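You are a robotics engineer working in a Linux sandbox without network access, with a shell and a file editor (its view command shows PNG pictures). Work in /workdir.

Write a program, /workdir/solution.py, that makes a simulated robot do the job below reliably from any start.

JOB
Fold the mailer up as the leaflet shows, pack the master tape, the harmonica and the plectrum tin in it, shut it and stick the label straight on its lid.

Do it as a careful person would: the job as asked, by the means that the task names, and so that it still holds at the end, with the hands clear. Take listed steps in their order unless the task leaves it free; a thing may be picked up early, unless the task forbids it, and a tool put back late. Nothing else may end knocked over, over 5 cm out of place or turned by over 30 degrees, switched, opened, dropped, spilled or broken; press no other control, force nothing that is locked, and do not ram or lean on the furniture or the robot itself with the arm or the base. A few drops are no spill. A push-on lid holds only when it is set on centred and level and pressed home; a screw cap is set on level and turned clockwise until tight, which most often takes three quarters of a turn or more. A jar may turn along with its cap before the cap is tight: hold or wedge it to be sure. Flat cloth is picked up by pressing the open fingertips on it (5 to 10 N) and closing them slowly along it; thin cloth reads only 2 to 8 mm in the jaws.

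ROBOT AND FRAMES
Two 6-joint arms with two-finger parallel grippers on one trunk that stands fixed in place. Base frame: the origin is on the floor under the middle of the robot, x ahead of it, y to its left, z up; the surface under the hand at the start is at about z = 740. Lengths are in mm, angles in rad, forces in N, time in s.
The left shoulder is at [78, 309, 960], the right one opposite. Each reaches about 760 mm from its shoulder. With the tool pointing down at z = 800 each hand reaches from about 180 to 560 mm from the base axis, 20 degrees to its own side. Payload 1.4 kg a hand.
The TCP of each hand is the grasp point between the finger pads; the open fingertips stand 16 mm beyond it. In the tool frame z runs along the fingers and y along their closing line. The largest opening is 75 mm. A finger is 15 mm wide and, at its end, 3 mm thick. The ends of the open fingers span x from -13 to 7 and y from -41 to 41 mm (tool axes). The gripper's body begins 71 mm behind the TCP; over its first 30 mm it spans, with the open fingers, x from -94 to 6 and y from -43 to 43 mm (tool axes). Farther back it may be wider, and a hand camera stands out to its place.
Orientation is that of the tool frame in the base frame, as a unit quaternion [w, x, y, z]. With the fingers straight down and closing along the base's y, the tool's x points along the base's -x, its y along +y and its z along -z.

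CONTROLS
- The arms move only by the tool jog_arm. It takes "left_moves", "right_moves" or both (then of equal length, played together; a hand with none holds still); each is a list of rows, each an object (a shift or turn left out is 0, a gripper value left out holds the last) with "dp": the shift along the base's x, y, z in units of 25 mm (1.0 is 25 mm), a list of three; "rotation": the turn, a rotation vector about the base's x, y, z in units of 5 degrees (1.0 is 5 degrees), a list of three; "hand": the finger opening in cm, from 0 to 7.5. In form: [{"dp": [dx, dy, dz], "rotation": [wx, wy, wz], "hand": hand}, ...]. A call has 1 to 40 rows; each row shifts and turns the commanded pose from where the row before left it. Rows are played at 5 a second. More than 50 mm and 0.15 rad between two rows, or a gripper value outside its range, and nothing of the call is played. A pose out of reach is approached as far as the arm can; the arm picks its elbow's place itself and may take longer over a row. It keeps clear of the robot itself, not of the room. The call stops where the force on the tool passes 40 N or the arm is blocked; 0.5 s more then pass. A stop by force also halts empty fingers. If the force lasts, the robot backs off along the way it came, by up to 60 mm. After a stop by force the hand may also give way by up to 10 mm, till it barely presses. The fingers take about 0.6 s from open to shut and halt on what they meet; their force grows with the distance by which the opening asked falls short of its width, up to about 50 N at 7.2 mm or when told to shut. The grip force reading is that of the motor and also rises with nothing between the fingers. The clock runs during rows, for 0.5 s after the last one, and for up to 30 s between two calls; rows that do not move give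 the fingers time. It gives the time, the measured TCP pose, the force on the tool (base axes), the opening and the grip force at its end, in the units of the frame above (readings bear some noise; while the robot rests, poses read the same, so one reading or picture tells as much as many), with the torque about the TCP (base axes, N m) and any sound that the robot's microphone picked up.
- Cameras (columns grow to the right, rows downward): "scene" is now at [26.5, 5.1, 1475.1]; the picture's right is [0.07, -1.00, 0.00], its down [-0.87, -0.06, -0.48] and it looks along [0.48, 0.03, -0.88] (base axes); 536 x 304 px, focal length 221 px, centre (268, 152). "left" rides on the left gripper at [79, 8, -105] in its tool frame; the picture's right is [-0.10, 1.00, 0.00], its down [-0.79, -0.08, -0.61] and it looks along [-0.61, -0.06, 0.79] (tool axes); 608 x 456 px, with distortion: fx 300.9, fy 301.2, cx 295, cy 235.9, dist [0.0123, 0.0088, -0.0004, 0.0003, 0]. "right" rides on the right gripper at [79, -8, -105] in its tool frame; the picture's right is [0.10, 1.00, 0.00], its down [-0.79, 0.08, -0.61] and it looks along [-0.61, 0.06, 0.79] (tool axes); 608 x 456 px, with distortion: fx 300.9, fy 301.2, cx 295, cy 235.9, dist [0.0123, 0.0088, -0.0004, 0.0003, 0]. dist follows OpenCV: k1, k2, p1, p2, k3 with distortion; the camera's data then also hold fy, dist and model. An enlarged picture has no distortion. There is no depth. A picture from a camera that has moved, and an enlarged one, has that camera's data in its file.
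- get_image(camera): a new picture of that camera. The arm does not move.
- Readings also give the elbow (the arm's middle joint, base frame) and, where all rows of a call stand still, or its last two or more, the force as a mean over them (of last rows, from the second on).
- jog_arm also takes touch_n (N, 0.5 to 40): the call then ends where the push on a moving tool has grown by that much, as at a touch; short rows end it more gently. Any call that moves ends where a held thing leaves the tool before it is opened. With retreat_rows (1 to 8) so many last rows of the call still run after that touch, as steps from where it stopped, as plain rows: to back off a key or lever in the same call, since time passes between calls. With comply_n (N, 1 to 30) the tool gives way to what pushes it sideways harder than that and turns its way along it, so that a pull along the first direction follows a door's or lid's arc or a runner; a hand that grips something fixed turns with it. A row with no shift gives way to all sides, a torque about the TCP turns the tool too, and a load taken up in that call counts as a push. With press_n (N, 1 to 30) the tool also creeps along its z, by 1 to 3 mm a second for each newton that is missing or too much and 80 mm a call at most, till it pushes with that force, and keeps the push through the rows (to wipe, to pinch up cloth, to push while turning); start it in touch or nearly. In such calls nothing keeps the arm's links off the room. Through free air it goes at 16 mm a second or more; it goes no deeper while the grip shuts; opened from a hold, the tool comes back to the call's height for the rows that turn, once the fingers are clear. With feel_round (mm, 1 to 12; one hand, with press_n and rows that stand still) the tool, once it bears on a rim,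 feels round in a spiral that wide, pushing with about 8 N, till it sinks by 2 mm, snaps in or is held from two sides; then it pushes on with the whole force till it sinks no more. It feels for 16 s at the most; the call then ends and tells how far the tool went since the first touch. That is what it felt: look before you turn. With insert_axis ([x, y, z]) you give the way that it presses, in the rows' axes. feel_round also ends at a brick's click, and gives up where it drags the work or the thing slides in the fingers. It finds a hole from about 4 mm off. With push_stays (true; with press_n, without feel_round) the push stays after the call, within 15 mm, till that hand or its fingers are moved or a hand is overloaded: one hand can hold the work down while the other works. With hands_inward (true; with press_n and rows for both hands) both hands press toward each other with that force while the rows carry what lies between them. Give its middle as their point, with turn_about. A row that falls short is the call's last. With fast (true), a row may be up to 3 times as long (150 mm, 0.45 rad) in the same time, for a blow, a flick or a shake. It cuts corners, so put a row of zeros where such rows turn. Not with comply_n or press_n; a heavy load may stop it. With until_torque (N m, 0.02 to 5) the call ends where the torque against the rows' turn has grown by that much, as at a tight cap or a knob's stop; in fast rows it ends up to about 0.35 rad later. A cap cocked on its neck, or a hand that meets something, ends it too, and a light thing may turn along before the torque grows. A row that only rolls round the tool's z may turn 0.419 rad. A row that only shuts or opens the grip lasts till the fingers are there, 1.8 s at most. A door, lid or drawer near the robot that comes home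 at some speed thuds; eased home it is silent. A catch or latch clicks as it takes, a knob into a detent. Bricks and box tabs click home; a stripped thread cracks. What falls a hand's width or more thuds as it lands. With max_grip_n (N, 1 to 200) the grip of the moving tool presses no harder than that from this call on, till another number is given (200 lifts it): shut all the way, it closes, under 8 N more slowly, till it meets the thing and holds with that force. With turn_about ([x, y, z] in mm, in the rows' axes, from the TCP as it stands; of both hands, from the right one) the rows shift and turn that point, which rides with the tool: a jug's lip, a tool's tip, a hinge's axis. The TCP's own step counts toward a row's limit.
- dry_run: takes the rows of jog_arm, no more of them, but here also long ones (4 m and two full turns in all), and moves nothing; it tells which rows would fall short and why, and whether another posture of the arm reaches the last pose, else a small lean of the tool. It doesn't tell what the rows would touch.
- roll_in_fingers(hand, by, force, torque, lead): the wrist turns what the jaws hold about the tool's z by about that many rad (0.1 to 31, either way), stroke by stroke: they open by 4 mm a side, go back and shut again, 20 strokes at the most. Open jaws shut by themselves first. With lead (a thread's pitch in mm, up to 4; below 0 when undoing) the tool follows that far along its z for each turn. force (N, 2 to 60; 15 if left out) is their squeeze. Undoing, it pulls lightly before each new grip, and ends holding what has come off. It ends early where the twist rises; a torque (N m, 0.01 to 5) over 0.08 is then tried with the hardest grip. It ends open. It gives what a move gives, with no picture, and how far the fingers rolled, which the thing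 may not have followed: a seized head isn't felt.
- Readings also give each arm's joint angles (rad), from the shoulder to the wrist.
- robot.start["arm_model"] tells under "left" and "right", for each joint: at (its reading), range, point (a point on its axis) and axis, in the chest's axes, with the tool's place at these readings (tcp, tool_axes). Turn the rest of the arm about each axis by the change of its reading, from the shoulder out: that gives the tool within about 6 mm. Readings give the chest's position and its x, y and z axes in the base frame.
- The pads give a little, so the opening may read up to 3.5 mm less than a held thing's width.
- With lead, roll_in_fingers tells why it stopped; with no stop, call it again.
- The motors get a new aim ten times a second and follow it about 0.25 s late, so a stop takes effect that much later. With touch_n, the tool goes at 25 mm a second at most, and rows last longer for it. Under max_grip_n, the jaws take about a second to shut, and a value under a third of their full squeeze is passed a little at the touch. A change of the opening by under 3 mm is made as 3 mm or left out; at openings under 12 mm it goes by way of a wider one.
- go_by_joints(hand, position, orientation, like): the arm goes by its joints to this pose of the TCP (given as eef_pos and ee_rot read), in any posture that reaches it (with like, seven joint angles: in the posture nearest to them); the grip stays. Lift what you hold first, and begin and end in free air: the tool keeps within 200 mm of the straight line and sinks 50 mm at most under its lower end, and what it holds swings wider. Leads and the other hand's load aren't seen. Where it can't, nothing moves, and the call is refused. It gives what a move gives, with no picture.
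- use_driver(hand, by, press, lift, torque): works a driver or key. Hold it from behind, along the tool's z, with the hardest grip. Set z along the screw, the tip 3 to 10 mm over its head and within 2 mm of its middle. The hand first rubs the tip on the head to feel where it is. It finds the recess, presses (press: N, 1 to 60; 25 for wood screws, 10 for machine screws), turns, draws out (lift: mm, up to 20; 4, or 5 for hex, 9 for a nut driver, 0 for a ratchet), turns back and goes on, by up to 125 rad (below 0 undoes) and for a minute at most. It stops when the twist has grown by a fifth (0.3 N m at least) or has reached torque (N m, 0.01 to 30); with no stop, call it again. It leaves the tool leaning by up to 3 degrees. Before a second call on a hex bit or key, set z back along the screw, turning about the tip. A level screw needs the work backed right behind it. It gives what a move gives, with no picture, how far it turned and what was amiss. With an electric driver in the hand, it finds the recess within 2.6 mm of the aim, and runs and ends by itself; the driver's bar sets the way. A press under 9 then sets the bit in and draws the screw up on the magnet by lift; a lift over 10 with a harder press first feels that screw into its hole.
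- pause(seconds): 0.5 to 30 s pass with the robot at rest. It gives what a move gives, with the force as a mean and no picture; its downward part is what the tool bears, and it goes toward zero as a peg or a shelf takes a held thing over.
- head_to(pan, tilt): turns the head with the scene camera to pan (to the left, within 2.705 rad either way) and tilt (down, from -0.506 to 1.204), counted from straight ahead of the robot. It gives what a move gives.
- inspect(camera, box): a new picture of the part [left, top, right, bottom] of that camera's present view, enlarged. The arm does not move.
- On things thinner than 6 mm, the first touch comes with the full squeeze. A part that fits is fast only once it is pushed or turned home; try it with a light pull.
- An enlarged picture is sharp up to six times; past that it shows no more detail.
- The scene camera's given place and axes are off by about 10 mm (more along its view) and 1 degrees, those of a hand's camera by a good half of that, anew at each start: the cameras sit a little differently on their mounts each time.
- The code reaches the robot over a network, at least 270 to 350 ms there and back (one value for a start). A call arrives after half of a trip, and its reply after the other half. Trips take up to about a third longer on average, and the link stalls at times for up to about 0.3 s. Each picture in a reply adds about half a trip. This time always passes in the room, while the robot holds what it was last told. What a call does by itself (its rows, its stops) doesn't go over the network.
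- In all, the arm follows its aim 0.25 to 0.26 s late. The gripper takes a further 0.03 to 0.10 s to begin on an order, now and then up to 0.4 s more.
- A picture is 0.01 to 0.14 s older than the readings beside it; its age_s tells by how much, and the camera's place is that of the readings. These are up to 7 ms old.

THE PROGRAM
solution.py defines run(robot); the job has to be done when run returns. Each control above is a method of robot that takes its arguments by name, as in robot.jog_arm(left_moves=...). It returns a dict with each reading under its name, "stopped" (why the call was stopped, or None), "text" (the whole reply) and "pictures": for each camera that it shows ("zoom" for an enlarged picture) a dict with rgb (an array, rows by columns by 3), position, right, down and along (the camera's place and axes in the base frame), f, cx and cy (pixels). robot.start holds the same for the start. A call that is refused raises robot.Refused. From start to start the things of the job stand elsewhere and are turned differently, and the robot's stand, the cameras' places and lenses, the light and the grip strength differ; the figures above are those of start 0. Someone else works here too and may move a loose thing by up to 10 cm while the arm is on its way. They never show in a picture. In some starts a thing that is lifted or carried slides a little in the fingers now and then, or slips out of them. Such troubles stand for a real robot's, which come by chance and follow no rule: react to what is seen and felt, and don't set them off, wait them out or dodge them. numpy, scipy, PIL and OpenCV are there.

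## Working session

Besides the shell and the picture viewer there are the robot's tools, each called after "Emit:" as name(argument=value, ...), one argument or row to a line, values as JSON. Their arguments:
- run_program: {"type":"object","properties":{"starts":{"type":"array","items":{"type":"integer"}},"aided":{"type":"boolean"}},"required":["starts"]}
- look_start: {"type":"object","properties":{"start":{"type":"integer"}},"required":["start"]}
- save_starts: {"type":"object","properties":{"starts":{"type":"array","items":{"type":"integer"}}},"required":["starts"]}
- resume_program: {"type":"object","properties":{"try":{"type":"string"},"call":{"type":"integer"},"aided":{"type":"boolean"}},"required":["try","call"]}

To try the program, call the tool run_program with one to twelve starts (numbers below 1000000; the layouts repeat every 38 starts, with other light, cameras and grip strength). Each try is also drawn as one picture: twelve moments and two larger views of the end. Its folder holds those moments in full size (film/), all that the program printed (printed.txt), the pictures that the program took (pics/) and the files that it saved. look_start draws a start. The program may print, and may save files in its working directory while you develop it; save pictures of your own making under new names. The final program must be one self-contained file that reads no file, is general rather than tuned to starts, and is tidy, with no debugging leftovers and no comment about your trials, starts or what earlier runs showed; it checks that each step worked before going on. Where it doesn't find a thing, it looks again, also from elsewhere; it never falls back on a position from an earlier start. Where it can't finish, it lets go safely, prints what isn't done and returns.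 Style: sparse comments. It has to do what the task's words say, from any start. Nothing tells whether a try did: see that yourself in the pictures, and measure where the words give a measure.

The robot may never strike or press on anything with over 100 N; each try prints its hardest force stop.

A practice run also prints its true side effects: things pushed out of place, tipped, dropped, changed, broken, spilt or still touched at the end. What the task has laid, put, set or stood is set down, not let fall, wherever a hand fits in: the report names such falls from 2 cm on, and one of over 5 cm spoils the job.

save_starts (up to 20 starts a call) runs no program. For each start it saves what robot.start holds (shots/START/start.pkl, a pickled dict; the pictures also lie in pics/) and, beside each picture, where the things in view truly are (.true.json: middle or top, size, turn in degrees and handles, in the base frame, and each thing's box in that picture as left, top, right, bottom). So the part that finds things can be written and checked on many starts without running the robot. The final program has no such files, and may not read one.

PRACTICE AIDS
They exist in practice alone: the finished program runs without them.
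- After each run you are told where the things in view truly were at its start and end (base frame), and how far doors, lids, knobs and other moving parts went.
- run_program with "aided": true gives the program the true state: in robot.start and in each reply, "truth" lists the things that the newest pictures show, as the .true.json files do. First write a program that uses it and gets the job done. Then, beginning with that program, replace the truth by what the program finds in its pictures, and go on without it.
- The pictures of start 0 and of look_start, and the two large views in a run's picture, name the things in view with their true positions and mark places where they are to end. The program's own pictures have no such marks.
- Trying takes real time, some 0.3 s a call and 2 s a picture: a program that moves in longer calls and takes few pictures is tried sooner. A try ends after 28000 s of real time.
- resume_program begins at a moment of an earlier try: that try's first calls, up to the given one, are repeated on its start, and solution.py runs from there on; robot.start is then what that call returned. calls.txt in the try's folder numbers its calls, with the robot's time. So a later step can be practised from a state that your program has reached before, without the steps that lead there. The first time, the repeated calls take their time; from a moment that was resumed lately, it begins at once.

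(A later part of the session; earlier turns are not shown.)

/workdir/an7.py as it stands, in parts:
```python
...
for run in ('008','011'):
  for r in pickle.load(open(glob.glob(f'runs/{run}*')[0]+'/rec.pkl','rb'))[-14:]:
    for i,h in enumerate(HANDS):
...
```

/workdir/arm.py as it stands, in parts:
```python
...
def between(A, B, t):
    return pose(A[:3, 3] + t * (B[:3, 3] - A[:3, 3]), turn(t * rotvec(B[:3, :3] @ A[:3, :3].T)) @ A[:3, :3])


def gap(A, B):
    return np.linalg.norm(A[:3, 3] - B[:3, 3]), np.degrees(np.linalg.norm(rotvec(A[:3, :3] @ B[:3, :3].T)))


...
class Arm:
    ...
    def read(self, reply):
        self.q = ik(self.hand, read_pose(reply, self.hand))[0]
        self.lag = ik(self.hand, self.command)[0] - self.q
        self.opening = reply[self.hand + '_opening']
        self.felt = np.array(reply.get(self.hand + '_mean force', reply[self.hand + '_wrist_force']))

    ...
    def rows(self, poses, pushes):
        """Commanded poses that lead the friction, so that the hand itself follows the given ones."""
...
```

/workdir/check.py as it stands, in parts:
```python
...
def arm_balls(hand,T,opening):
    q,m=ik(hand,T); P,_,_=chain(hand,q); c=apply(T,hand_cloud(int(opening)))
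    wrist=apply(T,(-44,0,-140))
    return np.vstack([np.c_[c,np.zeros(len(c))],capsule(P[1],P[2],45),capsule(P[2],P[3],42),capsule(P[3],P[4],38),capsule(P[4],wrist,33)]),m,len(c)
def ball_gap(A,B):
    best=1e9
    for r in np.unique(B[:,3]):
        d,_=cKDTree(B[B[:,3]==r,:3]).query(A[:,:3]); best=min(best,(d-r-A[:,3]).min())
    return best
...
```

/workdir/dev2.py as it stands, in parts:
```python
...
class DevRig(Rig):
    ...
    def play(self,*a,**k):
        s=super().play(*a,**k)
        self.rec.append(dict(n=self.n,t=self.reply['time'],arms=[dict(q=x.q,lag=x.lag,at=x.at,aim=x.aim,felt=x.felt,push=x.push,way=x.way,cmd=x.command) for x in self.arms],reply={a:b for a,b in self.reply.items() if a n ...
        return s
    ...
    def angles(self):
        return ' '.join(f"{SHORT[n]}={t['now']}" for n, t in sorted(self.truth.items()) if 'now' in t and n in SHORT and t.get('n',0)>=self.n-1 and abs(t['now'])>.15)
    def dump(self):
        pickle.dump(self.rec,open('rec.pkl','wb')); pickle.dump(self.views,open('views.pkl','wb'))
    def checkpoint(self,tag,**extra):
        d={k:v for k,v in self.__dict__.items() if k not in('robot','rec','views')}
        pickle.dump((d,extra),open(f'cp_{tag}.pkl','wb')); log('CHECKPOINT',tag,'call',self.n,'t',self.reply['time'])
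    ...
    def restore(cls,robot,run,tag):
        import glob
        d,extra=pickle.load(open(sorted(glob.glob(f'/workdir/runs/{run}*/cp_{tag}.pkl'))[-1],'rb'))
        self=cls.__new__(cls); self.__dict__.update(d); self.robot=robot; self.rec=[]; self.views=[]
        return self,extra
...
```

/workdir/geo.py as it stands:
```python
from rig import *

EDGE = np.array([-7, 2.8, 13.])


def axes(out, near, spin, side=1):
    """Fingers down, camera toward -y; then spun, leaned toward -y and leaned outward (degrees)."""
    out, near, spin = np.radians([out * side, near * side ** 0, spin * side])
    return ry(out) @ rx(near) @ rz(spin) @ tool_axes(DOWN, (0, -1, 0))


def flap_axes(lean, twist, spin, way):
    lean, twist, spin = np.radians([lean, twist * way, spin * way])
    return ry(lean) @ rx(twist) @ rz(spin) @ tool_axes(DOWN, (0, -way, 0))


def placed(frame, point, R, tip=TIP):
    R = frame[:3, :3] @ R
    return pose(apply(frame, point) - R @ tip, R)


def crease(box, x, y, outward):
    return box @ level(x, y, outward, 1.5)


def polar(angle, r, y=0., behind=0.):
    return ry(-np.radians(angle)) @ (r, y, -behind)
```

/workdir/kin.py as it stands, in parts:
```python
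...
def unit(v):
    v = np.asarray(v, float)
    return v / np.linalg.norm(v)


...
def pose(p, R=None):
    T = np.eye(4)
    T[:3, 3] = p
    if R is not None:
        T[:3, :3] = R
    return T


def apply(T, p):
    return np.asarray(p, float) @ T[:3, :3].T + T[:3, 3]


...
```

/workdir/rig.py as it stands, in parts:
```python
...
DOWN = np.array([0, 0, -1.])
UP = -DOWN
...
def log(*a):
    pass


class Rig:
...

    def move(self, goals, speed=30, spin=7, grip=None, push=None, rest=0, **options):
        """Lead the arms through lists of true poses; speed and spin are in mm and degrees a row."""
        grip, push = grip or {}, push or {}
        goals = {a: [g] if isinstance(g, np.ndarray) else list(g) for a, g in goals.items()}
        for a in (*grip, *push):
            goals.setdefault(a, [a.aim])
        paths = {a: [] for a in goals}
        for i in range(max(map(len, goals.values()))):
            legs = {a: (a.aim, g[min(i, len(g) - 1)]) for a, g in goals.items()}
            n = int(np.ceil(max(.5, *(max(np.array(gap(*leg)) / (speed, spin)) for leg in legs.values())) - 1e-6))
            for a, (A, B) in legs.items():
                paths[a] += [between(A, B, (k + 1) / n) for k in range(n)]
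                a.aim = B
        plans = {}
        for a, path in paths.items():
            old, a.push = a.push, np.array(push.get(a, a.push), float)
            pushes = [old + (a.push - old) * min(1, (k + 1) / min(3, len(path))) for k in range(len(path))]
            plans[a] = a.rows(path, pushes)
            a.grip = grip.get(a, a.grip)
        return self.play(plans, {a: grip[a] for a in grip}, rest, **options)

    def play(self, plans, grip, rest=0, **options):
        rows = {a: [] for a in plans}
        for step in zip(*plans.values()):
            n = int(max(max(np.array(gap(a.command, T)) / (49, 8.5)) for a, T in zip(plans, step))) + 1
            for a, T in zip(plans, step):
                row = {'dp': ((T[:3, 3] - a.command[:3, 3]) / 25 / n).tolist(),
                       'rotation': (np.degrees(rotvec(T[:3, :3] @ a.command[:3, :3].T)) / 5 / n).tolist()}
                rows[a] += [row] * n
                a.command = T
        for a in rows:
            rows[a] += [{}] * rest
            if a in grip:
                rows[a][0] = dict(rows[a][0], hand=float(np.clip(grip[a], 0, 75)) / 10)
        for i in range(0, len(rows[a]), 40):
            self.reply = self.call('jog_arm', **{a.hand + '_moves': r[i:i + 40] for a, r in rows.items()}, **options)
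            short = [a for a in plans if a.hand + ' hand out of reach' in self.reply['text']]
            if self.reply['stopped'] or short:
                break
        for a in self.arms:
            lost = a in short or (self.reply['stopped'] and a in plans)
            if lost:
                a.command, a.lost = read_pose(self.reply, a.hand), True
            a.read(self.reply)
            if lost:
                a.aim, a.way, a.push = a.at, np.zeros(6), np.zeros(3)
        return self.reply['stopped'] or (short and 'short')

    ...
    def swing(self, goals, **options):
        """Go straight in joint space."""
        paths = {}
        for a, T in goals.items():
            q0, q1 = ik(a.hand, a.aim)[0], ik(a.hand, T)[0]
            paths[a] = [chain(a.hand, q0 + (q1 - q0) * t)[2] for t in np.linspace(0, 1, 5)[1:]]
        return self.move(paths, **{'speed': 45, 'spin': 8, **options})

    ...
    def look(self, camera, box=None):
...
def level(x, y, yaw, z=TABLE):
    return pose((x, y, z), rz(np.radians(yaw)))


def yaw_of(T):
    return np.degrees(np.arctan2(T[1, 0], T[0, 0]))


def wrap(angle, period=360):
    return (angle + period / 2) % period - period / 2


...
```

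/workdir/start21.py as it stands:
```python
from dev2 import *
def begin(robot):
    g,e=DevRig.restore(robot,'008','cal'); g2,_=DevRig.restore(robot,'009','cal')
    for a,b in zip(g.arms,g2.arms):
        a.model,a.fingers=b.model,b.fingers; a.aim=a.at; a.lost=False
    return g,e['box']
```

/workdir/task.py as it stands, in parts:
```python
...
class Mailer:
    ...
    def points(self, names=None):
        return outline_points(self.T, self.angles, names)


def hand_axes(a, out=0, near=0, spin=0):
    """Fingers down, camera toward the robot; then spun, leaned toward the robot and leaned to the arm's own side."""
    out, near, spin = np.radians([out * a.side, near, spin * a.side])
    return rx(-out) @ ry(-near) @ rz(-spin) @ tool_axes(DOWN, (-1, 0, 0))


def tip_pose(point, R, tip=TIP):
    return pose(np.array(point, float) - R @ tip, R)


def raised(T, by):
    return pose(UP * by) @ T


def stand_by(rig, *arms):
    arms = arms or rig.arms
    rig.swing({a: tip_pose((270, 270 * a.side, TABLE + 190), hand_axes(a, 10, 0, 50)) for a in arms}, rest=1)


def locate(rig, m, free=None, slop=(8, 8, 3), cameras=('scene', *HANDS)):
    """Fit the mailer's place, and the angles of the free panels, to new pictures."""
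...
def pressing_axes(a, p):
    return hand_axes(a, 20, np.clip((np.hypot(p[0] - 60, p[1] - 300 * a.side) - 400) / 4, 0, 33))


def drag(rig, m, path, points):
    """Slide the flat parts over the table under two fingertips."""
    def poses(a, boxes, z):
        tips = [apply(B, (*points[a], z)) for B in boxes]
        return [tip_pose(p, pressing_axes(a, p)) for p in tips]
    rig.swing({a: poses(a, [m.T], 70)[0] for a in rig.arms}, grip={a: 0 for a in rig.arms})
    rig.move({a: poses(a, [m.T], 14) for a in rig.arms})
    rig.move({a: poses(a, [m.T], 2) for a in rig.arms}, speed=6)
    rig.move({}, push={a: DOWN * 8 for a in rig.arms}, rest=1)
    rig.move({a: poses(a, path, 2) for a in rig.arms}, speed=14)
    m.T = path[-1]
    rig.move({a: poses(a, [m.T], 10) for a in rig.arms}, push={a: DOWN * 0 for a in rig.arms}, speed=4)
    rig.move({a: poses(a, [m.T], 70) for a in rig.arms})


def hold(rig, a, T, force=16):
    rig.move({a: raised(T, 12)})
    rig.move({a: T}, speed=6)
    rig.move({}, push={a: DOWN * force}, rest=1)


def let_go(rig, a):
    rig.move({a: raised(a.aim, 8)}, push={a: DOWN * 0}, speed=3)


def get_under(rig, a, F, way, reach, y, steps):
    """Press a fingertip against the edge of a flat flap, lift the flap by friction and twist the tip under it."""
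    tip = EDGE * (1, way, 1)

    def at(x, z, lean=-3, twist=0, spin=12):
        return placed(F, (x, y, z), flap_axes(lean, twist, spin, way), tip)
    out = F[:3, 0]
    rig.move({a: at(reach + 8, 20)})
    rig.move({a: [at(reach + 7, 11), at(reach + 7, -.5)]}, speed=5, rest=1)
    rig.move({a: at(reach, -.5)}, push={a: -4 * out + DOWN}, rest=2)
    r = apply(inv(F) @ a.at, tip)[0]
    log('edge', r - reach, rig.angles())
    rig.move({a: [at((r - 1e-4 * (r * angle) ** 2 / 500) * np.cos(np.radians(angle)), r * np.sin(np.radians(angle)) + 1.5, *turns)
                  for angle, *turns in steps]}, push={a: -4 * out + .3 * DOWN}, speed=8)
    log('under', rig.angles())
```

Emit:
resume_program(
  try="008_start21",
  call=48,
  aided=true,
)

```text
start 21: the program ran to its end; ended at 104 s after 11 calls; force stops 0; side effects: none; picture: runs/021_start21/film.png
truly, at the start (base frame, mm): mailer middle [402.0, -11.0, 741.0], turned -102.0 degrees; master tape middle [550.0, -368.0, 752.0], turned 83.0 degrees; mailer inside top [406.0, -12.0, 743.0], turned -102.0 degrees; harmonica middle [455.0, -352.0, 753.0], turned 76.0 degrees; plectrum tin middle [369.0, -336.0, 752.0], turned 86.0 degrees; label middle [439.0, 334.0, 815.0], turned -97.0 degrees; label feeder middle [476.0, 329.0, 777.0], turned -97.0 degrees; mailer left inner wall middle [443.0, 181.0, 741.0], turned to 0.0 degrees (shut 90.0, open 0.0); purple post tray middle [463.0, -353.0, 746.0], turned 80.0 degrees; mailer left wall top middle [435.0, 144.0, 741.0], turned to 0.0 degrees (shut 90.0, open 0.0); mailer left front ear middle [335.0, 111.0, 741.0], turned to -0.0 degrees (shut 90.0, open 0.0); mailer left outer wall middle [427.0, 106.0, 741.0], turned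 to -0.0 degrees (shut 90.0, open 0.0); mailer right inner wall middle [362.0, -203.0, 741.0], turned to 0.0 degrees (shut 90.0, open 0.0); mailer front wall middle [313.0, 8.0, 741.0], turned to 0.0 degrees (shut 90.0, open 0.0); mailer left back ear middle [513.0, 74.0, 741.0], turned to 0.0 degrees (shut 90.0, open 0.0)
truly, at the end (base frame, mm): mailer middle [385.0, 15.0, 742.0], turned -131.0 degrees; master tape middle [550.0, -368.0, 752.0], turned 83.0 degrees; mailer inside top [388.0, 12.0, 743.0], turned -131.0 degrees; harmonica middle [455.0, -352.0, 753.0], turned 76.0 degrees; plectrum tin middle [369.0, -336.0, 752.0], turned 86.0 degrees; label middle [439.0, 334.0, 815.0], turned -97.0 degrees; mailer right inner wall middle [255.0, -132.0, 742.0], turned to 0.0 degrees (shut 90.0, open 0.0); mailer right wall top middle [280.0, -104.0, 742.0], turned to 0.1 degrees (shut 90.0, open 0.0); mailer left front ear middle [387.0, 153.0, 742.0], turned to 0.1 degrees (shut 90.0, open 0.0); mailer right back ear middle [383.0, -124.0, 742.0], turned to 0.0 degrees (shut 90.0, open 0.0); label feeder middle [476.0, 329.0, 777.0], turned -97.0 degrees; mailer right outer wall middle [306.0, -75.0, 742.0], turned to 0.0 degrees (shut 90.0, open 0.0); mailer front wall middle [316.0, 75.0, 742.0], turned to 0.1 degrees (shut 90.0, open 0.0); mailer right lid wing middle [456.0, -180.0, 742.0], turned to 0.1 degrees (shut 90.0, open 0.0); purple post tray middle [463.0, -353.0, 746.0], turned 80.0 degrees; mailer left outer wall middle [464.0, 104.0, 742.0], turned to -0.0 degrees (shut 90.0, open 0.0)
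truly, parts that move: mailer left inner wall turns from 90 (shut) to 0 (open) degrees: 0 at the start, 0 to 0 on the way, 0 at the end; mailer left wall top turns from 90 (shut) to 0 (open) degrees: 0 at the start, 0 to 0 on the way, 0 at the end; mailer left front ear turns from 90 (shut) to 0 (open) degrees: -0 at the start, -0 to 0.1 on the way, 0.1 at the end; mailer left outer wall turns from 90 (shut) to 0 (open) degrees: -0 at the start, -0 to -0 on the way, -0 at the end; mailer right inner wall turns from 90 (shut) to 0 (open) degrees: 0 at the start, 0 to 0 on the way, 0 at the end; mailer front wall turns from 90 (shut) to 0 (open) degrees: 0 at the start, 0 to 0.1 on the way, 0.1 at the end; mailer left back ear turns from 90 (shut) to 0 (open) degrees: 0 at the start, 0 to 0.2 on the way, 0.2 at the end; mailer right wall top turns from 90 (shut) to 0 (open) degrees: 0 at the start, 0 to 0.1 on the way, 0.1 at the end
```

```bash
cd /workdir && cat $(ls -d runs/* | tail -1)/log.txt; cat mont.py draw.py
```

```text
locate [388.5  43.4] -176.69 {} moved [11.5 11.6  3.3] sd [3.  2.5 1. ] 37 1214
truth {'name': 'mailer', 'centre': [385.0, 15.0, 742.0], 'size': [166.0, 113.0, 3.0], 'yaw': -131.0, 'tilt': 0, 'foot_top_z': [740.0, 743.0], 'n': 59}
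CHECKPOINT flat call 59 t 102.8
import sys,pickle
from PIL import Image, ImageDraw
def montage(ims,cols,w,out,labels=None):
    h=max(int(w*i.height/i.width) for i in ims)
    M=Image.new('RGB',(cols*w,h*((len(ims)+cols-1)//cols)))
    for k,i in enumerate(ims):
        j=i.resize((w,int(w*i.height/i.width)),Image.LANCZOS)
        if labels: ImageDraw.Draw(j).text((3,3),str(labels[k]),fill='yellow')
        M.paste(j,((k%cols)*w,(k//cols)*h))
    M.save(out)
if __name__=='__main__':
    import glob
    d=sorted(glob.glob(f'runs/{sys.argv[1]}*'))[-1]
    fs=sorted(f for f in glob.glob(d+'/pics/*.png') if '/000_' not in f)
    cols=int(sys.argv[2]); w=int(sys.argv[3])
    if len(sys.argv)>4:
        sel=eval(f'list(range({len(fs)}))[{sys.argv[4]}]') if ':' in sys.argv[4] else [int(x) for x in sys.argv[4].split(',')]
    else: sel=list(range(len(fs)))
    montage([Image.open(fs[i]) for i in sel],cols,w,'view/a.png',[f'{i} '+fs[i].split('/')[-1][:-4] for i in sel]); print(d,len(fs))
from model import *
def overlay(view, box, angles, T=None, scale=1):
    im=cv2.resize(view.rgb.copy(),None,fx=scale,fy=scale,interpolation=cv2.INTER_CUBIC)
    for name,P in panel_poses(angles).items():
        uv=view.project(apply(box@P,np.array([(x,y,0) for x,y in PANELS[name][3]])),T)
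        cv2.polylines(im,[np.round(((uv+.5)*scale-.5)*8).astype(np.int32)],True,(255,0,0),1,cv2.LINE_AA,3)
    return im
```

View /workdir/runs/021_start21/film.png

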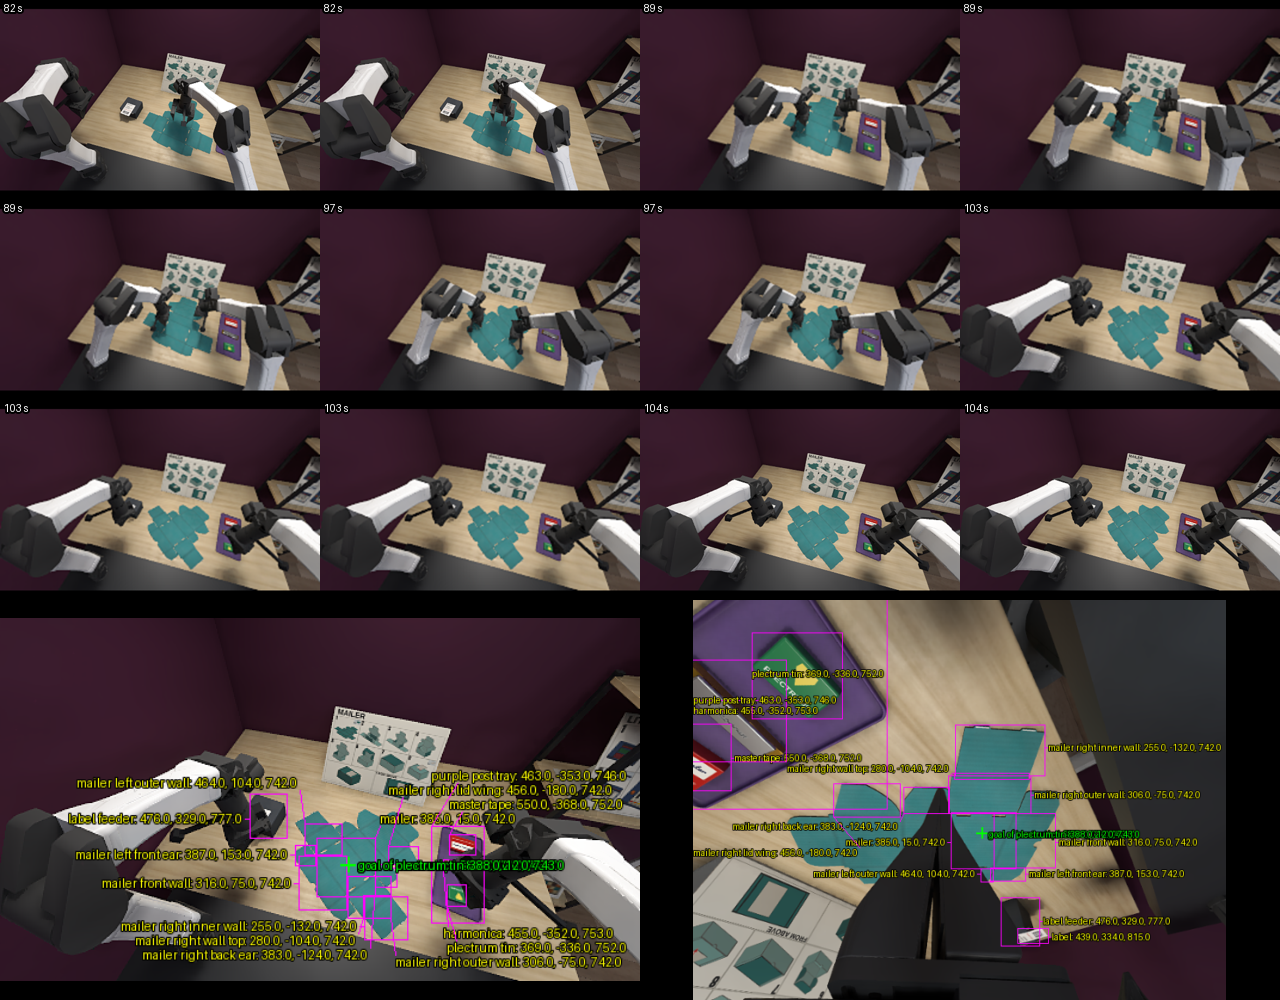

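```bash
cd /workdir && cat > recs.py <<'E'
from dev2 import *
import sys,glob
d=sorted(glob.glob(f'runs/{sys.argv[1]}*'))[-1]
lo,hi=(int(sys.argv[2]),int(sys.argv[3])) if len(sys.argv)>3 else (0,9999)
for r in pickle.load(open(d+'/rec.pkl','rb')):
    if lo<=r['n']<=hi: print(r['n'],round(r['t']),*[f"{h} tip{apply(a['at'],TIP)-(0,0,740)} err{apply(a['at'],TIP)-apply(a['aim'],TIP)} F{a['felt']}".replace('  ',' ').replace('[ ','[') for h,a in zip('LR',r['arms'])])
E
python3 recs.py 021
```

```text
49 89 L tip[391.8 59.2 66.2] err[-7.8 6.4 -3.8] F[-3.7 0.3 0.4] R tip[513.5 -104.9  64. ] err[-12.4 -2.6 -6. ] F[-3.7 -0.4 -0.3]
50 90 L tip[387.7 56.3  9.2] err[-11.8  3.5 -4.8] F[-0.4 0.  0.7] R tip[515.4 -106.6  6.7] err[-10.4 -4.4 -7.3] F[-0.4 0.8 0.2]
51 91 L tip[396.1 53.7  3.1] err[-3.4 0.9 1.1] F[0.1 -0.4 1.8] R tip[523.1 -102.8  3. ] err[-2.8 -0.6 1. ] F[-1.2 -1.2 3.7]
52 93 L tip[395.7 55.  0.9] err[-3.8 2.1 -1.1] F[-0.7 0. 10.9] R tip[521.9 -104.1  -0.3] err[-3.9 -1.9 -2.3] F[-0.7 -0.2 14.2]
53 97 L tip[414.  86.3  1.1] err[-49.1  8.8 -0.9] F[-2.8 3.8 17.1] R tip[370.5 -95.8  1.7] err[33.7 -18.2 -0.3] F[5.8 -3.4 7.6]
54 99 L tip[456.9 76.9  9.5] err[-6.3 -0.6 -0.5] F[0.6 -0.1 -1.5] R tip[331. -80.  7.8] err[-5.8 -2.5 -2.2] F[-0.8 0.8 -2.2]
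55 100 L tip[473.2 74.2 76. ] err[10. -3.3 6. ] F[-0.4 0.2 -0.6] R tip[347.3 -71.3 74.1] err[10.5 6.2 4.1] F[-0.4 0.5 0.3]
56 103 L tip[269.7 269.7 191.6] err[-0.3 -0.3 1.6] F[2.4 -0.9 0.6] R tip[271.5 -269.9 191. ] err[1.5 0.1 1. ] F[1.3 1.1 0.7]
```

```bash
cd /workdir && python3 - <<'E'
import re
s=open('rig.py').read()
old=s[s.index("    def move(self"):s.index("    def play(self")]
new='''    def move(self, goals, speed=30, spin=7, grip=None, push=None, rest=0, **options):
        """Lead the arms through lists of true poses and fingertip forces; speed and spin are in mm and degrees a row."""
        grip, push = grip or {}, push or {}
        goals = {a: [g] if isinstance(g, np.ndarray) else list(g) for a, g in goals.items()}
        for a in (*grip, *push):
            goals.setdefault(a, [a.aim])
        forces = {a: np.reshape(push.get(a, a.push), (-1, 3)).astype(float) for a in goals}
        paths, pushes = {a: [] for a in goals}, {a: [] for a in goals}
        for i in range(max(map(len, goals.values()))):
            legs = {a: (g[min(i, len(g) - 1)], forces[a][min(i, len(forces[a]) - 1)]) for a, g in goals.items()}
            n = int(np.ceil(max(max(*np.array(gap(a.aim, T)) / (speed, spin), np.linalg.norm(F - a.push) / 4, .5)
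                                for a, (T, F) in legs.items()) - 1e-6))
            for a, (T, F) in legs.items():
                paths[a] += [between(a.aim, T, (k + 1) / n) for k in range(n)]
                pushes[a] += [a.push + (F - a.push) * (k + 1) / n for k in range(n)]
                a.aim, a.push = T, F
        for a in grip:
            a.grip = grip[a]
        return self.play({a: a.rows(paths[a], pushes[a]) for a in goals}, grip, rest, **options)

'''
open('rig.py','w').write(s.replace(old,new))
s=open('task.py').read()
old=s[s.index("def drag("):s.index("def hold(")]
new='''def drag(rig, m, path, points, force=7, mu=.5, speed=9):
    """Slide the flat parts over the table under two fingertips."""
    tips = {a: np.array([apply(B, (*points[a], 2)) for B in (m.T, *path)]) for a in rig.arms}
    poses = {a: [tip_pose(p, pressing_axes(a, p)) for p in tips[a]] for a in rig.arms}
    ways = {a: [unit(d + 1e-6) for d in np.gradient(tips[a], axis=0)] for a in rig.arms}
    rig.swing({a: raised(p[0], 70) for a, p in poses.items()}, grip={a: 0 for a in rig.arms})
    rig.move({a: raised(p[0], 14) for a, p in poses.items()}, speed=20)
    rig.move({a: [p[0]] * 2 for a, p in poses.items()}, push={a: [DOWN * 0, DOWN * force] for a in rig.arms}, speed=6, rest=1)
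    rig.move(poses, push={a: force * (DOWN + mu * np.array(ways[a])) for a in rig.arms}, speed=speed, rest=2)
    m.T = path[-1]
    rig.move({a: [raised(p[-1], z) for z in (0, 6, 70)] for a, p in poses.items()}, push={a: [DOWN * 2, DOWN * 0] for a in rig.arms}, speed=20)


'''
open('task.py','w').write(s.replace(old,new))
E
cat > solution.py <<'E'
import sys
sys.path.insert(0,'/workdir')
from start21 import *
import task
from task import *
task.log=log
def run(robot):
    g,box=begin(robot); L,R=g.arms; m=Mailer(box)
    try:
        c=np.array([0,55,0.])
        def go(goal,**k):
            B=m.T
            def turned(t):
                p=apply(B,c)*(1-t)+apply(goal,c)*t
                return level(*p[:2],yaw_of(B)+t*wrap(yaw_of(goal)-yaw_of(B)))@pose(-c)
            drag(g,m,[turned(t) for t in np.linspace(0,1,9)[1:]],{L:(-105,-88),R:(105,190)},**k)
            g.look('scene'); t=g.truth['mailer']; log(k,goal[:2,3],yaw_of(goal),'truth',t['centre'],t['yaw'],t['n'],g.n)
            m.T=level(*t['centre'][:2],t['yaw'])
        go(level(400,55,180))
        go(level(390,0,-110),force=4)
        go(level(400,55,180),force=10,mu=.6)
        go(level(430,20,180),force=6,mu=.5)
        go(level(400,55,180),force=6,mu=.5)
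        stand_by(g); locate(g,m,slop=(20,20,8))
        log('truth',g.truth['mailer'])
        g.checkpoint('flat',m=m)
    finally: g.dump()
E
```

```text
(no output)
```

Emit:
resume_program(
  try="008_start21",
  call=48,
  aided=true,
)

```text
start 21: the program ran to its end; ended at 161 s after 34 calls; force stops 0; side effects: none; picture: runs/022_start21/film.png
truly, at the start (base frame, mm): mailer middle [402.0, -11.0, 741.0], turned -102.0 degrees; master tape middle [550.0, -368.0, 752.0], turned 83.0 degrees; mailer inside top [406.0, -12.0, 743.0], turned -102.0 degrees; harmonica middle [455.0, -352.0, 753.0], turned 76.0 degrees; plectrum tin middle [369.0, -336.0, 752.0], turned 86.0 degrees; label middle [439.0, 334.0, 815.0], turned -97.0 degrees; label feeder middle [476.0, 329.0, 777.0], turned -97.0 degrees; mailer left inner wall middle [443.0, 181.0, 741.0], turned to 0.0 degrees (shut 90.0, open 0.0); purple post tray middle [463.0, -353.0, 746.0], turned 80.0 degrees; mailer left wall top middle [435.0, 144.0, 741.0], turned to 0.0 degrees (shut 90.0, open 0.0); mailer left front ear middle [335.0, 111.0, 741.0], turned to -0.0 degrees (shut 90.0, open 0.0); mailer left outer wall middle [427.0, 106.0, 741.0], turned to -0.0 degrees (shut 90.0, open 0.0); mailer right inner wall middle [362.0, -203.0, 741.0], turned to 0.0 degrees (shut 90.0, open 0.0); mailer front wall middle [313.0, 8.0, 741.0], turned to 0.0 degrees (shut 90.0, open 0.0); mailer left back ear middle [513.0, 74.0, 741.0], turned to 0.0 degrees (shut 90.0, open 0.0)
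truly, at the end (base frame, mm): mailer middle [402.0, 54.0, 742.0], turned 179.0 degrees; master tape middle [551.0, -372.0, 752.0], turned 85.0 degrees; mailer inside top [402.0, 50.0, 743.0], turned 179.0 degrees; harmonica middle [456.0, -358.0, 753.0], turned 78.0 degrees; plectrum tin middle [370.0, -345.0, 752.0], turned 88.0 degrees; label middle [439.0, 334.0, 815.0], turned -97.0 degrees; mailer right front ear middle [299.0, 147.0, 742.0], turned to 0.1 degrees (shut 90.0, open 0.0); mailer tuck flap middle [397.0, -215.0, 742.0], turned to 0.3 degrees (shut 90.0, open 0.0); mailer right lid wing middle [300.0, -126.0, 741.0], turned to -0.0 degrees (shut 90.0, open 0.0); label feeder middle [476.0, 329.0, 777.0], turned -97.0 degrees; mailer front wall middle [404.0, 146.0, 742.0], turned to -0.0 degrees (shut 90.0, open 0.0); mailer lid middle [398.0, -128.0, 742.0], turned to -0.0 degrees (shut 90.0, open 0.0); mailer right wall top middle [244.0, 57.0, 742.0], turned to 0.0 degrees (shut 90.0, open 0.0); mailer right outer wall middle [283.0, 56.0, 742.0], turned to -0.0 degrees (shut 90.0, open 0.0); purple post tray middle [464.0, -359.0, 746.0], turned 82.0 degrees; mailer right inner wall middle [206.0, 58.0, 742.0], turned to 0.0 degrees (shut 90.0, open 0.0)
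truly, parts that move: mailer left inner wall turns from 90 (shut) to 0 (open) degrees: 0 at the start, 0 to 0 on the way, -0 at the end; mailer left wall top turns from 90 (shut) to 0 (open) degrees: 0 at the start, 0 to 0 on the way, -0 at the end; mailer left front ear turns from 90 (shut) to 0 (open) degrees: -0 at the start, -0.1 to -0 on the way, -0 at the end; mailer left outer wall turns from 90 (shut) to 0 (open) degrees: -0 at the start, -0 to -0 on the way, 0 at the end; mailer right inner wall turns from 90 (shut) to 0 (open) degrees: 0 at the start, 0 to 0 on the way, 0 at the end; mailer front wall turns from 90 (shut) to 0 (open) degrees: 0 at the start, 0 to 0 on the way, -0 at the end; mailer left back ear turns from 90 (shut) to 0 (open) degrees: 0 at the start, 0 to 0.2 on the way, 0.2 at the end; mailer right wall top turns from 90 (shut) to 0 (open) degrees: 0 at the start, 0 to 0 on the way, 0 at the end
```

```bash
cd /workdir && cat $(ls -d runs/* | tail -1)/log.txt; python3 recs.py 022 | awk 'NR%5==4 || NR%5==3'
```

```text
{} [400.  55.] 180.0 truth [393.0, 43.0, 742.0] -174.0 54 54
{'force': 4} [390.   0.] -110.0 truth [382.0, 17.0, 742.0] -116.0 60 60
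{'force': 10, 'mu': 0.6} [400.  55.] 180.0 truth [390.0, 41.0, 742.0] -179.0 66 66
{'force': 6, 'mu': 0.5} [430.  20.] 180.0 truth [432.0, 24.0, 742.0] 179.0 72 72
{'force': 6, 'mu': 0.5} [400.  55.] 180.0 truth [402.0, 54.0, 742.0] 179.0 78 78
locate [408.7  51.2] 179.07 {} moved [-6.7  2.7  0.1] sd [1.3 1.1 0.2] 909 1216
truth {'name': 'mailer', 'centre': [402.0, 54.0, 742.0], 'size': [166.0, 113.0, 3.0], 'yaw': 179.0, 'tilt': 0, 'foot_top_z': [740.0, 743.0], 'n': 82}
CHECKPOINT flat call 82 t 159.2
51 92 L tip[340.3 110.1  1.4] err[-3.5 3.1 -0.6] F[0.4 -0.2 9.2] R tip[570. -156.4  -0.1] err[-3.7 -1.6 -2.1] F[-1.8 -2.2 13.2]
52 101 L tip[504.3 145.2  4.3] err[-0.7 2.2 2.3] F[0. 2.2 6.7] R tip[285. -140.8  1.5] err[-10.  -5.8 -0.5] F[3.9 -2.7 6.5]
57 109 L tip[485.1 141.4  2.7] err[-3.1 -0.1 0.7] F[-0.8 1.7 6.4] R tip[303.4 -158.9  0.7] err[-5. -2. -1.3] F[-0.4 -0.8 8.3]
58 116 L tip[342.1 130.6  2.9] err[-1.2 1.8 0.9] F[3.1 1.4 4.1] R tip[530.2 -166.4  1.8] err[-2.4 -2.7 -0.2] F[-0.7 -0.9 4.7]
63 124 L tip[344.3 151.5  1. ] err[-4.7 1.6 -1. ] F[0.9 0.7 14.7] R tip[503.2 -162.8  -0.9] err[-3.6 -2.1 -2.9] F[1.4 -0.4 11.9]
64 132 L tip[512.2 142.2  4.3] err[7.2 -0.8 2.3] F[-0.8 1.9 5.3] R tip[271.7 -141.6  1.8] err[-23.3 -6.6 -0.2] F[4.7 -2.3 7.4]
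69 140 L tip[489.5 132.1  1.7] err[-3.9 1.3 -0.3] F[-1.  1.6 10.5] R tip[284.3 -154.6  0.4] err[-4. -3.8 -1.6] F[-0.3 -0.7 8.5]
70 143 L tip[533.6 111.3  3.1] err[-1.4 3.3 1.1] F[-3.  3.2 10.1] R tip[322.9 -171.8  0.3] err[-2.1 -1.8 -1.7] F[-4.5 1.6 6.2]
75 151 L tip[535.8 110.2  2.3] err[-2.8 0.  0.3] F[-1.1 2.5 10.7] R tip[320.5 -166.3  0.4] err[-3.2 -2.2 -1.6] F[0.2 -0.9 8.4]
76 154 L tip[504.6 143.7  3.3] err[-0.4 0.7 1.3] F[1.7 -2.3 4.5] R tip[287.3 -137.3  1.2] err[-7.7 -2.3 -0.8] F[2.9 -0.6 3.4]
```

```bash
cd /workdir && python3 - <<'E'
s=open('task.py').read()
s=s[:s.index("def hold(")]
s+='''def hold(rig, a, T, force=16):
    rig.move({a: raised(T, 14)}, speed=20)
    rig.move({a: [T, T]}, push={a: [DOWN * 0, DOWN * force]}, speed=6, rest=1)


def let_go(rig, a, *then):
    rig.move({a: [a.aim, raised(a.aim, 8), *then]}, push={a: [DOWN * 2, DOWN * 0]}, speed=20)


def flap_normal(F, angle):
    return F[:3, :3] @ polar(angle + 90, 1)


def over_edge(F, way, reach, y):
    return placed(F, (reach + 8, y, 70), flap_axes(-3, 0, 12, way), EDGE * (1, way, 1))


def get_under(rig, a, F, way, reach, y, angles, squeeze, resistance):
    """Press a fingertip against the edge of a flat flap, lift the flap by friction and twist the tip under it."""
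    tip = EDGE * (1, way, 1)

    def at(point, lean=-3, twist=0, spin=12):
        return placed(F, point, flap_axes(lean, twist, spin, way), tip)
    out = F[:3, 0]
    rig.move({a: at((reach + 8, y, 18))}, speed=20)
    rig.move({a: [at((reach + 7, y, z)) for z in (10, -.5)]}, speed=5, rest=1)
    rig.move({a: at((reach, y, -.5))}, push={a: -squeeze * out + DOWN}, rest=2)
    r = apply(inv(F) @ a.at, tip)[0]
    log('edge', r - reach, rig.angles())
    turns = [(-3 - .55 * angles[0], 0, 12), (-3 - .55 * angles[1], 15, 12), (-3 - .55 * angles[2], 30, 12), (20, 30, 0), (45, 30, 0)]
    rig.move({a: [at(polar(angle, r * (1 - (reach > 100) * 2.8e-5 * angle ** 2), y) + 1.5 * UP, *turn) for angle, turn in zip(angles, turns)]},
             push={a: [-squeeze * out + (resistance * angle - .6) * UP for angle in angles]}, speed=8)
    log('under', rig.angles())


def sweep(rig, a, F, way, steps, **options):
    """Push a flap round its crease; a step is (angle, radius, place along the crease, lean, twist, force)."""
    poses = [placed(F, polar(angle, r, y, 2), flap_axes(lean, twist, 0, way)) for angle, r, y, lean, twist, _ in steps]
    rig.move({a: poses}, push={a: [flap_normal(F, s[0]) * s[5] for s in steps]}, **options)
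    log('sweep', steps[-1], rig.angles())


def fold_back_wall(rig, m):
    L, R = rig.arms
    F = crease(m.T, 0, 56.5, 90)
    rest = tip_pose(apply(m.T, (0, -12, 2)), hand_axes(L, 55))
    rig.swing({L: raised(rest, 70), R: over_edge(F, 1, 245, 5)})
    hold(rig, L, rest, 18)
    get_under(rig, R, F, 1, 245, 5, (4, 7, 10, 13, 18), 4, .02)
    sweep(rig, R, F, 1, [(24, 228, 5, 68, 20, 0), (36, 220, 5, 70, 15, 1), (50, 212, 5, 72, 15, 1), (63, 200, 5, 72, 15, 1)], speed=16)
    sweep(rig, R, F, 1, [(63, 130, 5, 72, 15, 1), (66, 62, 5, 68, 15, 3), (90, 60, 5, 56, 15, 5), (115, 60, 5, 48, 15, 7), (141, 60, 5, 42, 15, 10)], speed=12, rest=25)
    sweep(rig, R, F, 1, [(115, 60, 5, 48, 15, 3), (90, 60, 5, 56, 15, 0), (60, 70, 5, 62, 15, 0), (40, 140, 5, 55, 15, 0)], speed=15)
    let_go(rig, L, raised(rest, 70))
    m.angles['back'] = 84


def fold_front_wall(rig, m):
    L, R = rig.arms
    F = crease(m.T, 0, -56.5, -90)
    rest = tip_pose(apply(m.T, (35, 15, 2)), hand_axes(R, 0, 32))
    rig.swing({R: pose(m.T[:3, :3] @ (150, -40, 130)) @ rest, L: over_edge(F, -1, 71, -28)})
    rig.move({R: pose(m.T[:3, :3] @ (10, -25, 70)) @ rest})
    hold(rig, R, rest, 22)
    get_under(rig, L, F, -1, 71, -28, (7, 11, 15, 20, 28), 6, .07)
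    sweep(rig, L, F, -1, [(45, 60, -25, 52, 20, 3), (65, 56, -22, 50, 10, 4), (90, 56, -22, 48, 0, 5), (115, 56, -22, 46, 0, 7), (141, 56, -22, 45, 0, 10)], speed=10, rest=25)
    sweep(rig, L, F, -1, [(115, 56, -22, 46, 0, 3), (90, 56, -22, 46, 0, 0), (60, 70, -22, 40, 0, 0), (60, 130, -22, 25, 0, 0)], speed=15)
    let_go(rig, R, raised(rest, 90), pose(m.T[:3, :3] @ (150, -20, 130)) @ rest)
    m.angles['front'] = 84
'''
open('task.py','w').write(s)
s=open('dev2.py').read()
s=s.replace("""        self.rec.append(dict(n=self.n""","""        import check
        A=[check.arm_balls(x.hand,x.at,x.opening) for x in self.arms]; d=check.ball_gap(A[0][0],A[1][0]); mg=[np.degrees(min((x.q-Q_LOW).min(),(Q_HIGH-x.q).min())) for x in self.arms]
        if d<30 or min(mg)<4: log('  TIGHT',self.n,'hands',round(d),'joint margins',np.array(mg))
        self.rec.append(dict(n=self.n""")
open('dev2.py','w').write(s)
E
cat > solution.py <<'E'
import sys
sys.path.insert(0,'/workdir')
from dev2 import *
import task
from task import *
task.log=log
def run(robot):
    g,e=DevRig.restore(robot,'022','flat'); L,R=g.arms; m=e['m']
    try:
        g.look('scene',(230,120,330,200))
        fold_back_wall(g,m)
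        stand_by(g); locate(g,m,{'back':20,'lid':8})
        g.checkpoint('back',m=m)
        fold_front_wall(g,m)
        stand_by(g); locate(g,m,{'back':5,'lid':5,'front':20})
        log(g.angles())
        g.checkpoint('front',m=m)
    finally: g.dump()
E
```

```text
(no output)
```

Emit:
resume_program(
  try="022_start21",
  call=82,
  aided=true,
)

```text
start 21: the program ran to its end; ended at 246 s after 33 calls; force stops 0; side effects: none; picture: runs/023_start21/film.png
truly, at the start (base frame, mm): mailer middle [402.0, -11.0, 741.0], turned -102.0 degrees; master tape middle [550.0, -368.0, 752.0], turned 83.0 degrees; mailer inside top [406.0, -12.0, 743.0], turned -102.0 degrees; harmonica middle [455.0, -352.0, 753.0], turned 76.0 degrees; plectrum tin middle [369.0, -336.0, 752.0], turned 86.0 degrees; label middle [439.0, 334.0, 815.0], turned -97.0 degrees; label feeder middle [476.0, 329.0, 777.0], turned -97.0 degrees; mailer left inner wall middle [443.0, 181.0, 741.0], turned to 0.0 degrees (shut 90.0, open 0.0); purple post tray middle [463.0, -353.0, 746.0], turned 80.0 degrees; mailer left wall top middle [435.0, 144.0, 741.0], turned to 0.0 degrees (shut 90.0, open 0.0); mailer left front ear middle [335.0, 111.0, 741.0], turned to -0.0 degrees (shut 90.0, open 0.0); mailer left outer wall middle [427.0, 106.0, 741.0], turned to -0.0 degrees (shut 90.0, open 0.0); mailer right inner wall middle [362.0, -203.0, 741.0], turned to 0.0 degrees (shut 90.0, open 0.0); mailer front wall middle [313.0, 8.0, 741.0], turned to 0.0 degrees (shut 90.0, open 0.0); mailer left back ear middle [513.0, 74.0, 741.0], turned to 0.0 degrees (shut 90.0, open 0.0)
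truly, at the end (base frame, mm): mailer middle [402.0, 52.0, 742.0], turned 178.0 degrees; master tape middle [551.0, -372.0, 752.0], turned 85.0 degrees; mailer inside top [402.0, 48.0, 743.0], turned 178.0 degrees; harmonica middle [456.0, -358.0, 753.0], turned 78.0 degrees; plectrum tin middle [370.0, -345.0, 752.0], turned 88.0 degrees; label middle [439.0, 334.0, 815.0], turned -97.0 degrees; mailer right front ear middle [300.0, 146.0, 742.0], turned to 0.1 degrees (shut 90.0, open 0.0); mailer tuck flap middle [393.0, -217.0, 742.0], turned to 0.8 degrees (shut 90.0, open 0.0); mailer right lid wing middle [298.0, -127.0, 742.0], turned to 0.0 degrees (shut 90.0, open 0.0); mailer front wall middle [405.0, 143.0, 742.0], turned to 0.0 degrees (shut 90.0, open 0.0); label feeder middle [476.0, 329.0, 777.0], turned -97.0 degrees; mailer lid middle [396.0, -131.0, 742.0], turned to 0.1 degrees (shut 90.0, open 0.0); mailer right wall top middle [244.0, 57.0, 742.0], turned to 0.0 degrees (shut 90.0, open 0.0); mailer right outer wall middle [283.0, 56.0, 742.0], turned to 0.0 degrees (shut 90.0, open 0.0); mailer right inner wall middle [206.0, 58.0, 742.0], turned to 0.0 degrees (shut 90.0, open 0.0); purple post tray middle [464.0, -359.0, 746.0], turned 82.0 degrees
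truly, parts that move: mailer left inner wall turns from 90 (shut) to 0 (open) degrees: 0 at the start, 0 to 0 on the way, -0 at the end; mailer left wall top turns from 90 (shut) to 0 (open) degrees: 0 at the start, 0 to 0 on the way, -0 at the end; mailer left front ear turns from 90 (shut) to 0 (open) degrees: -0 at the start, -0.1 to 0.1 on the way, 0.1 at the end; mailer left outer wall turns from 90 (shut) to 0 (open) degrees: -0 at the start, -0 to 0.1 on the way, 0.1 at the end; mailer right inner wall turns from 90 (shut) to 0 (open) degrees: 0 at the start, 0 to 0 on the way, 0 at the end; mailer front wall turns from 90 (shut) to 0 (open) degrees: 0 at the start, 0 to 0 on the way, 0 at the end; mailer left back ear turns from 90 (shut) to 0 (open) degrees: 0 at the start, 0 to 0.2 on the way, 0.2 at the end; mailer right wall top turns from 90 (shut) to 0 (open) degrees: 0 at the start, 0 to 0 on the way, 0 at the end
```

```bash
cd /workdir && cat $(ls -d runs/* | tail -1)/log.txt; tail -3 runs/022*/calls.txt | cut -c1-200
```

```text
edge -3.5 tuck=0.3
under lid=0.4 tuck=0.9
sweep (63, 200, 5, 72, 15, 1) bearL=0.2 lid=0.4 tuck=0.9
sweep (141, 60, 5, 42, 15, 10) bearL=0.2 lid=0.4
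sweep (40, 140, 5, 55, 15, 0) bearL=0.2 wingL=0.2 lid=0.4 tuck=0.8
locate [409.4  50.4] 179.09 {'back': 83, 'lid': -1} moved [-0.7  0.8  0. ] sd [1.6 1.4 0.2 5.4 7.6] 475 1081
CHECKPOINT back call 99 t 203.6
  TEXT 103 right hand out of reach, approached as far as the arm can: row 8 (row 8: the arm would meet the robot's body; short by 5.0 mm and 0.017 rad)
edge -4.9 
STOPPED 107 stopped in row 9 (right hand): the arm was blocked (forearm on the other arm); the commanded pose is now the measured one
  TEXT 107 the left forearm leant on something, up to 18 N
  TEXT 107 stops so far: 1
  TEXT 107 stopped in row 9 (right hand): the arm was blocked (forearm on the other arm); the commanded pose is now the measured one
  TIGHT 107 hands 15 joint margins [59.4 60.5]
under bearL=0.2
  TEXT 108 stops so far: 1
  TEXT 109 stops so far: 1
  TIGHT 109 hands 18 joint margins [44.3 60.5]
sweep (141, 56, -22, 45, 0, 10) bearL=0.2
  TEXT 110 stops so far: 1
sweep (60, 130, -22, 25, 0, 0) bearL=0.2
  TEXT 111 stops so far: 1
  TEXT 112 stops so far: 1
locate [409.8  47.8] 178.19 {'back': 82, 'lid': -1, 'front': 97} moved [-0.4  2.6 -0.9] sd [1.8 1.6 0.2 2.9 4.1 1. ] 409 1289
tuck=0.8
CHECKPOINT front call 115 t 244.5
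80 159.5 s inspect
81 160.0 s get_image
82 160.4 s get_image
```

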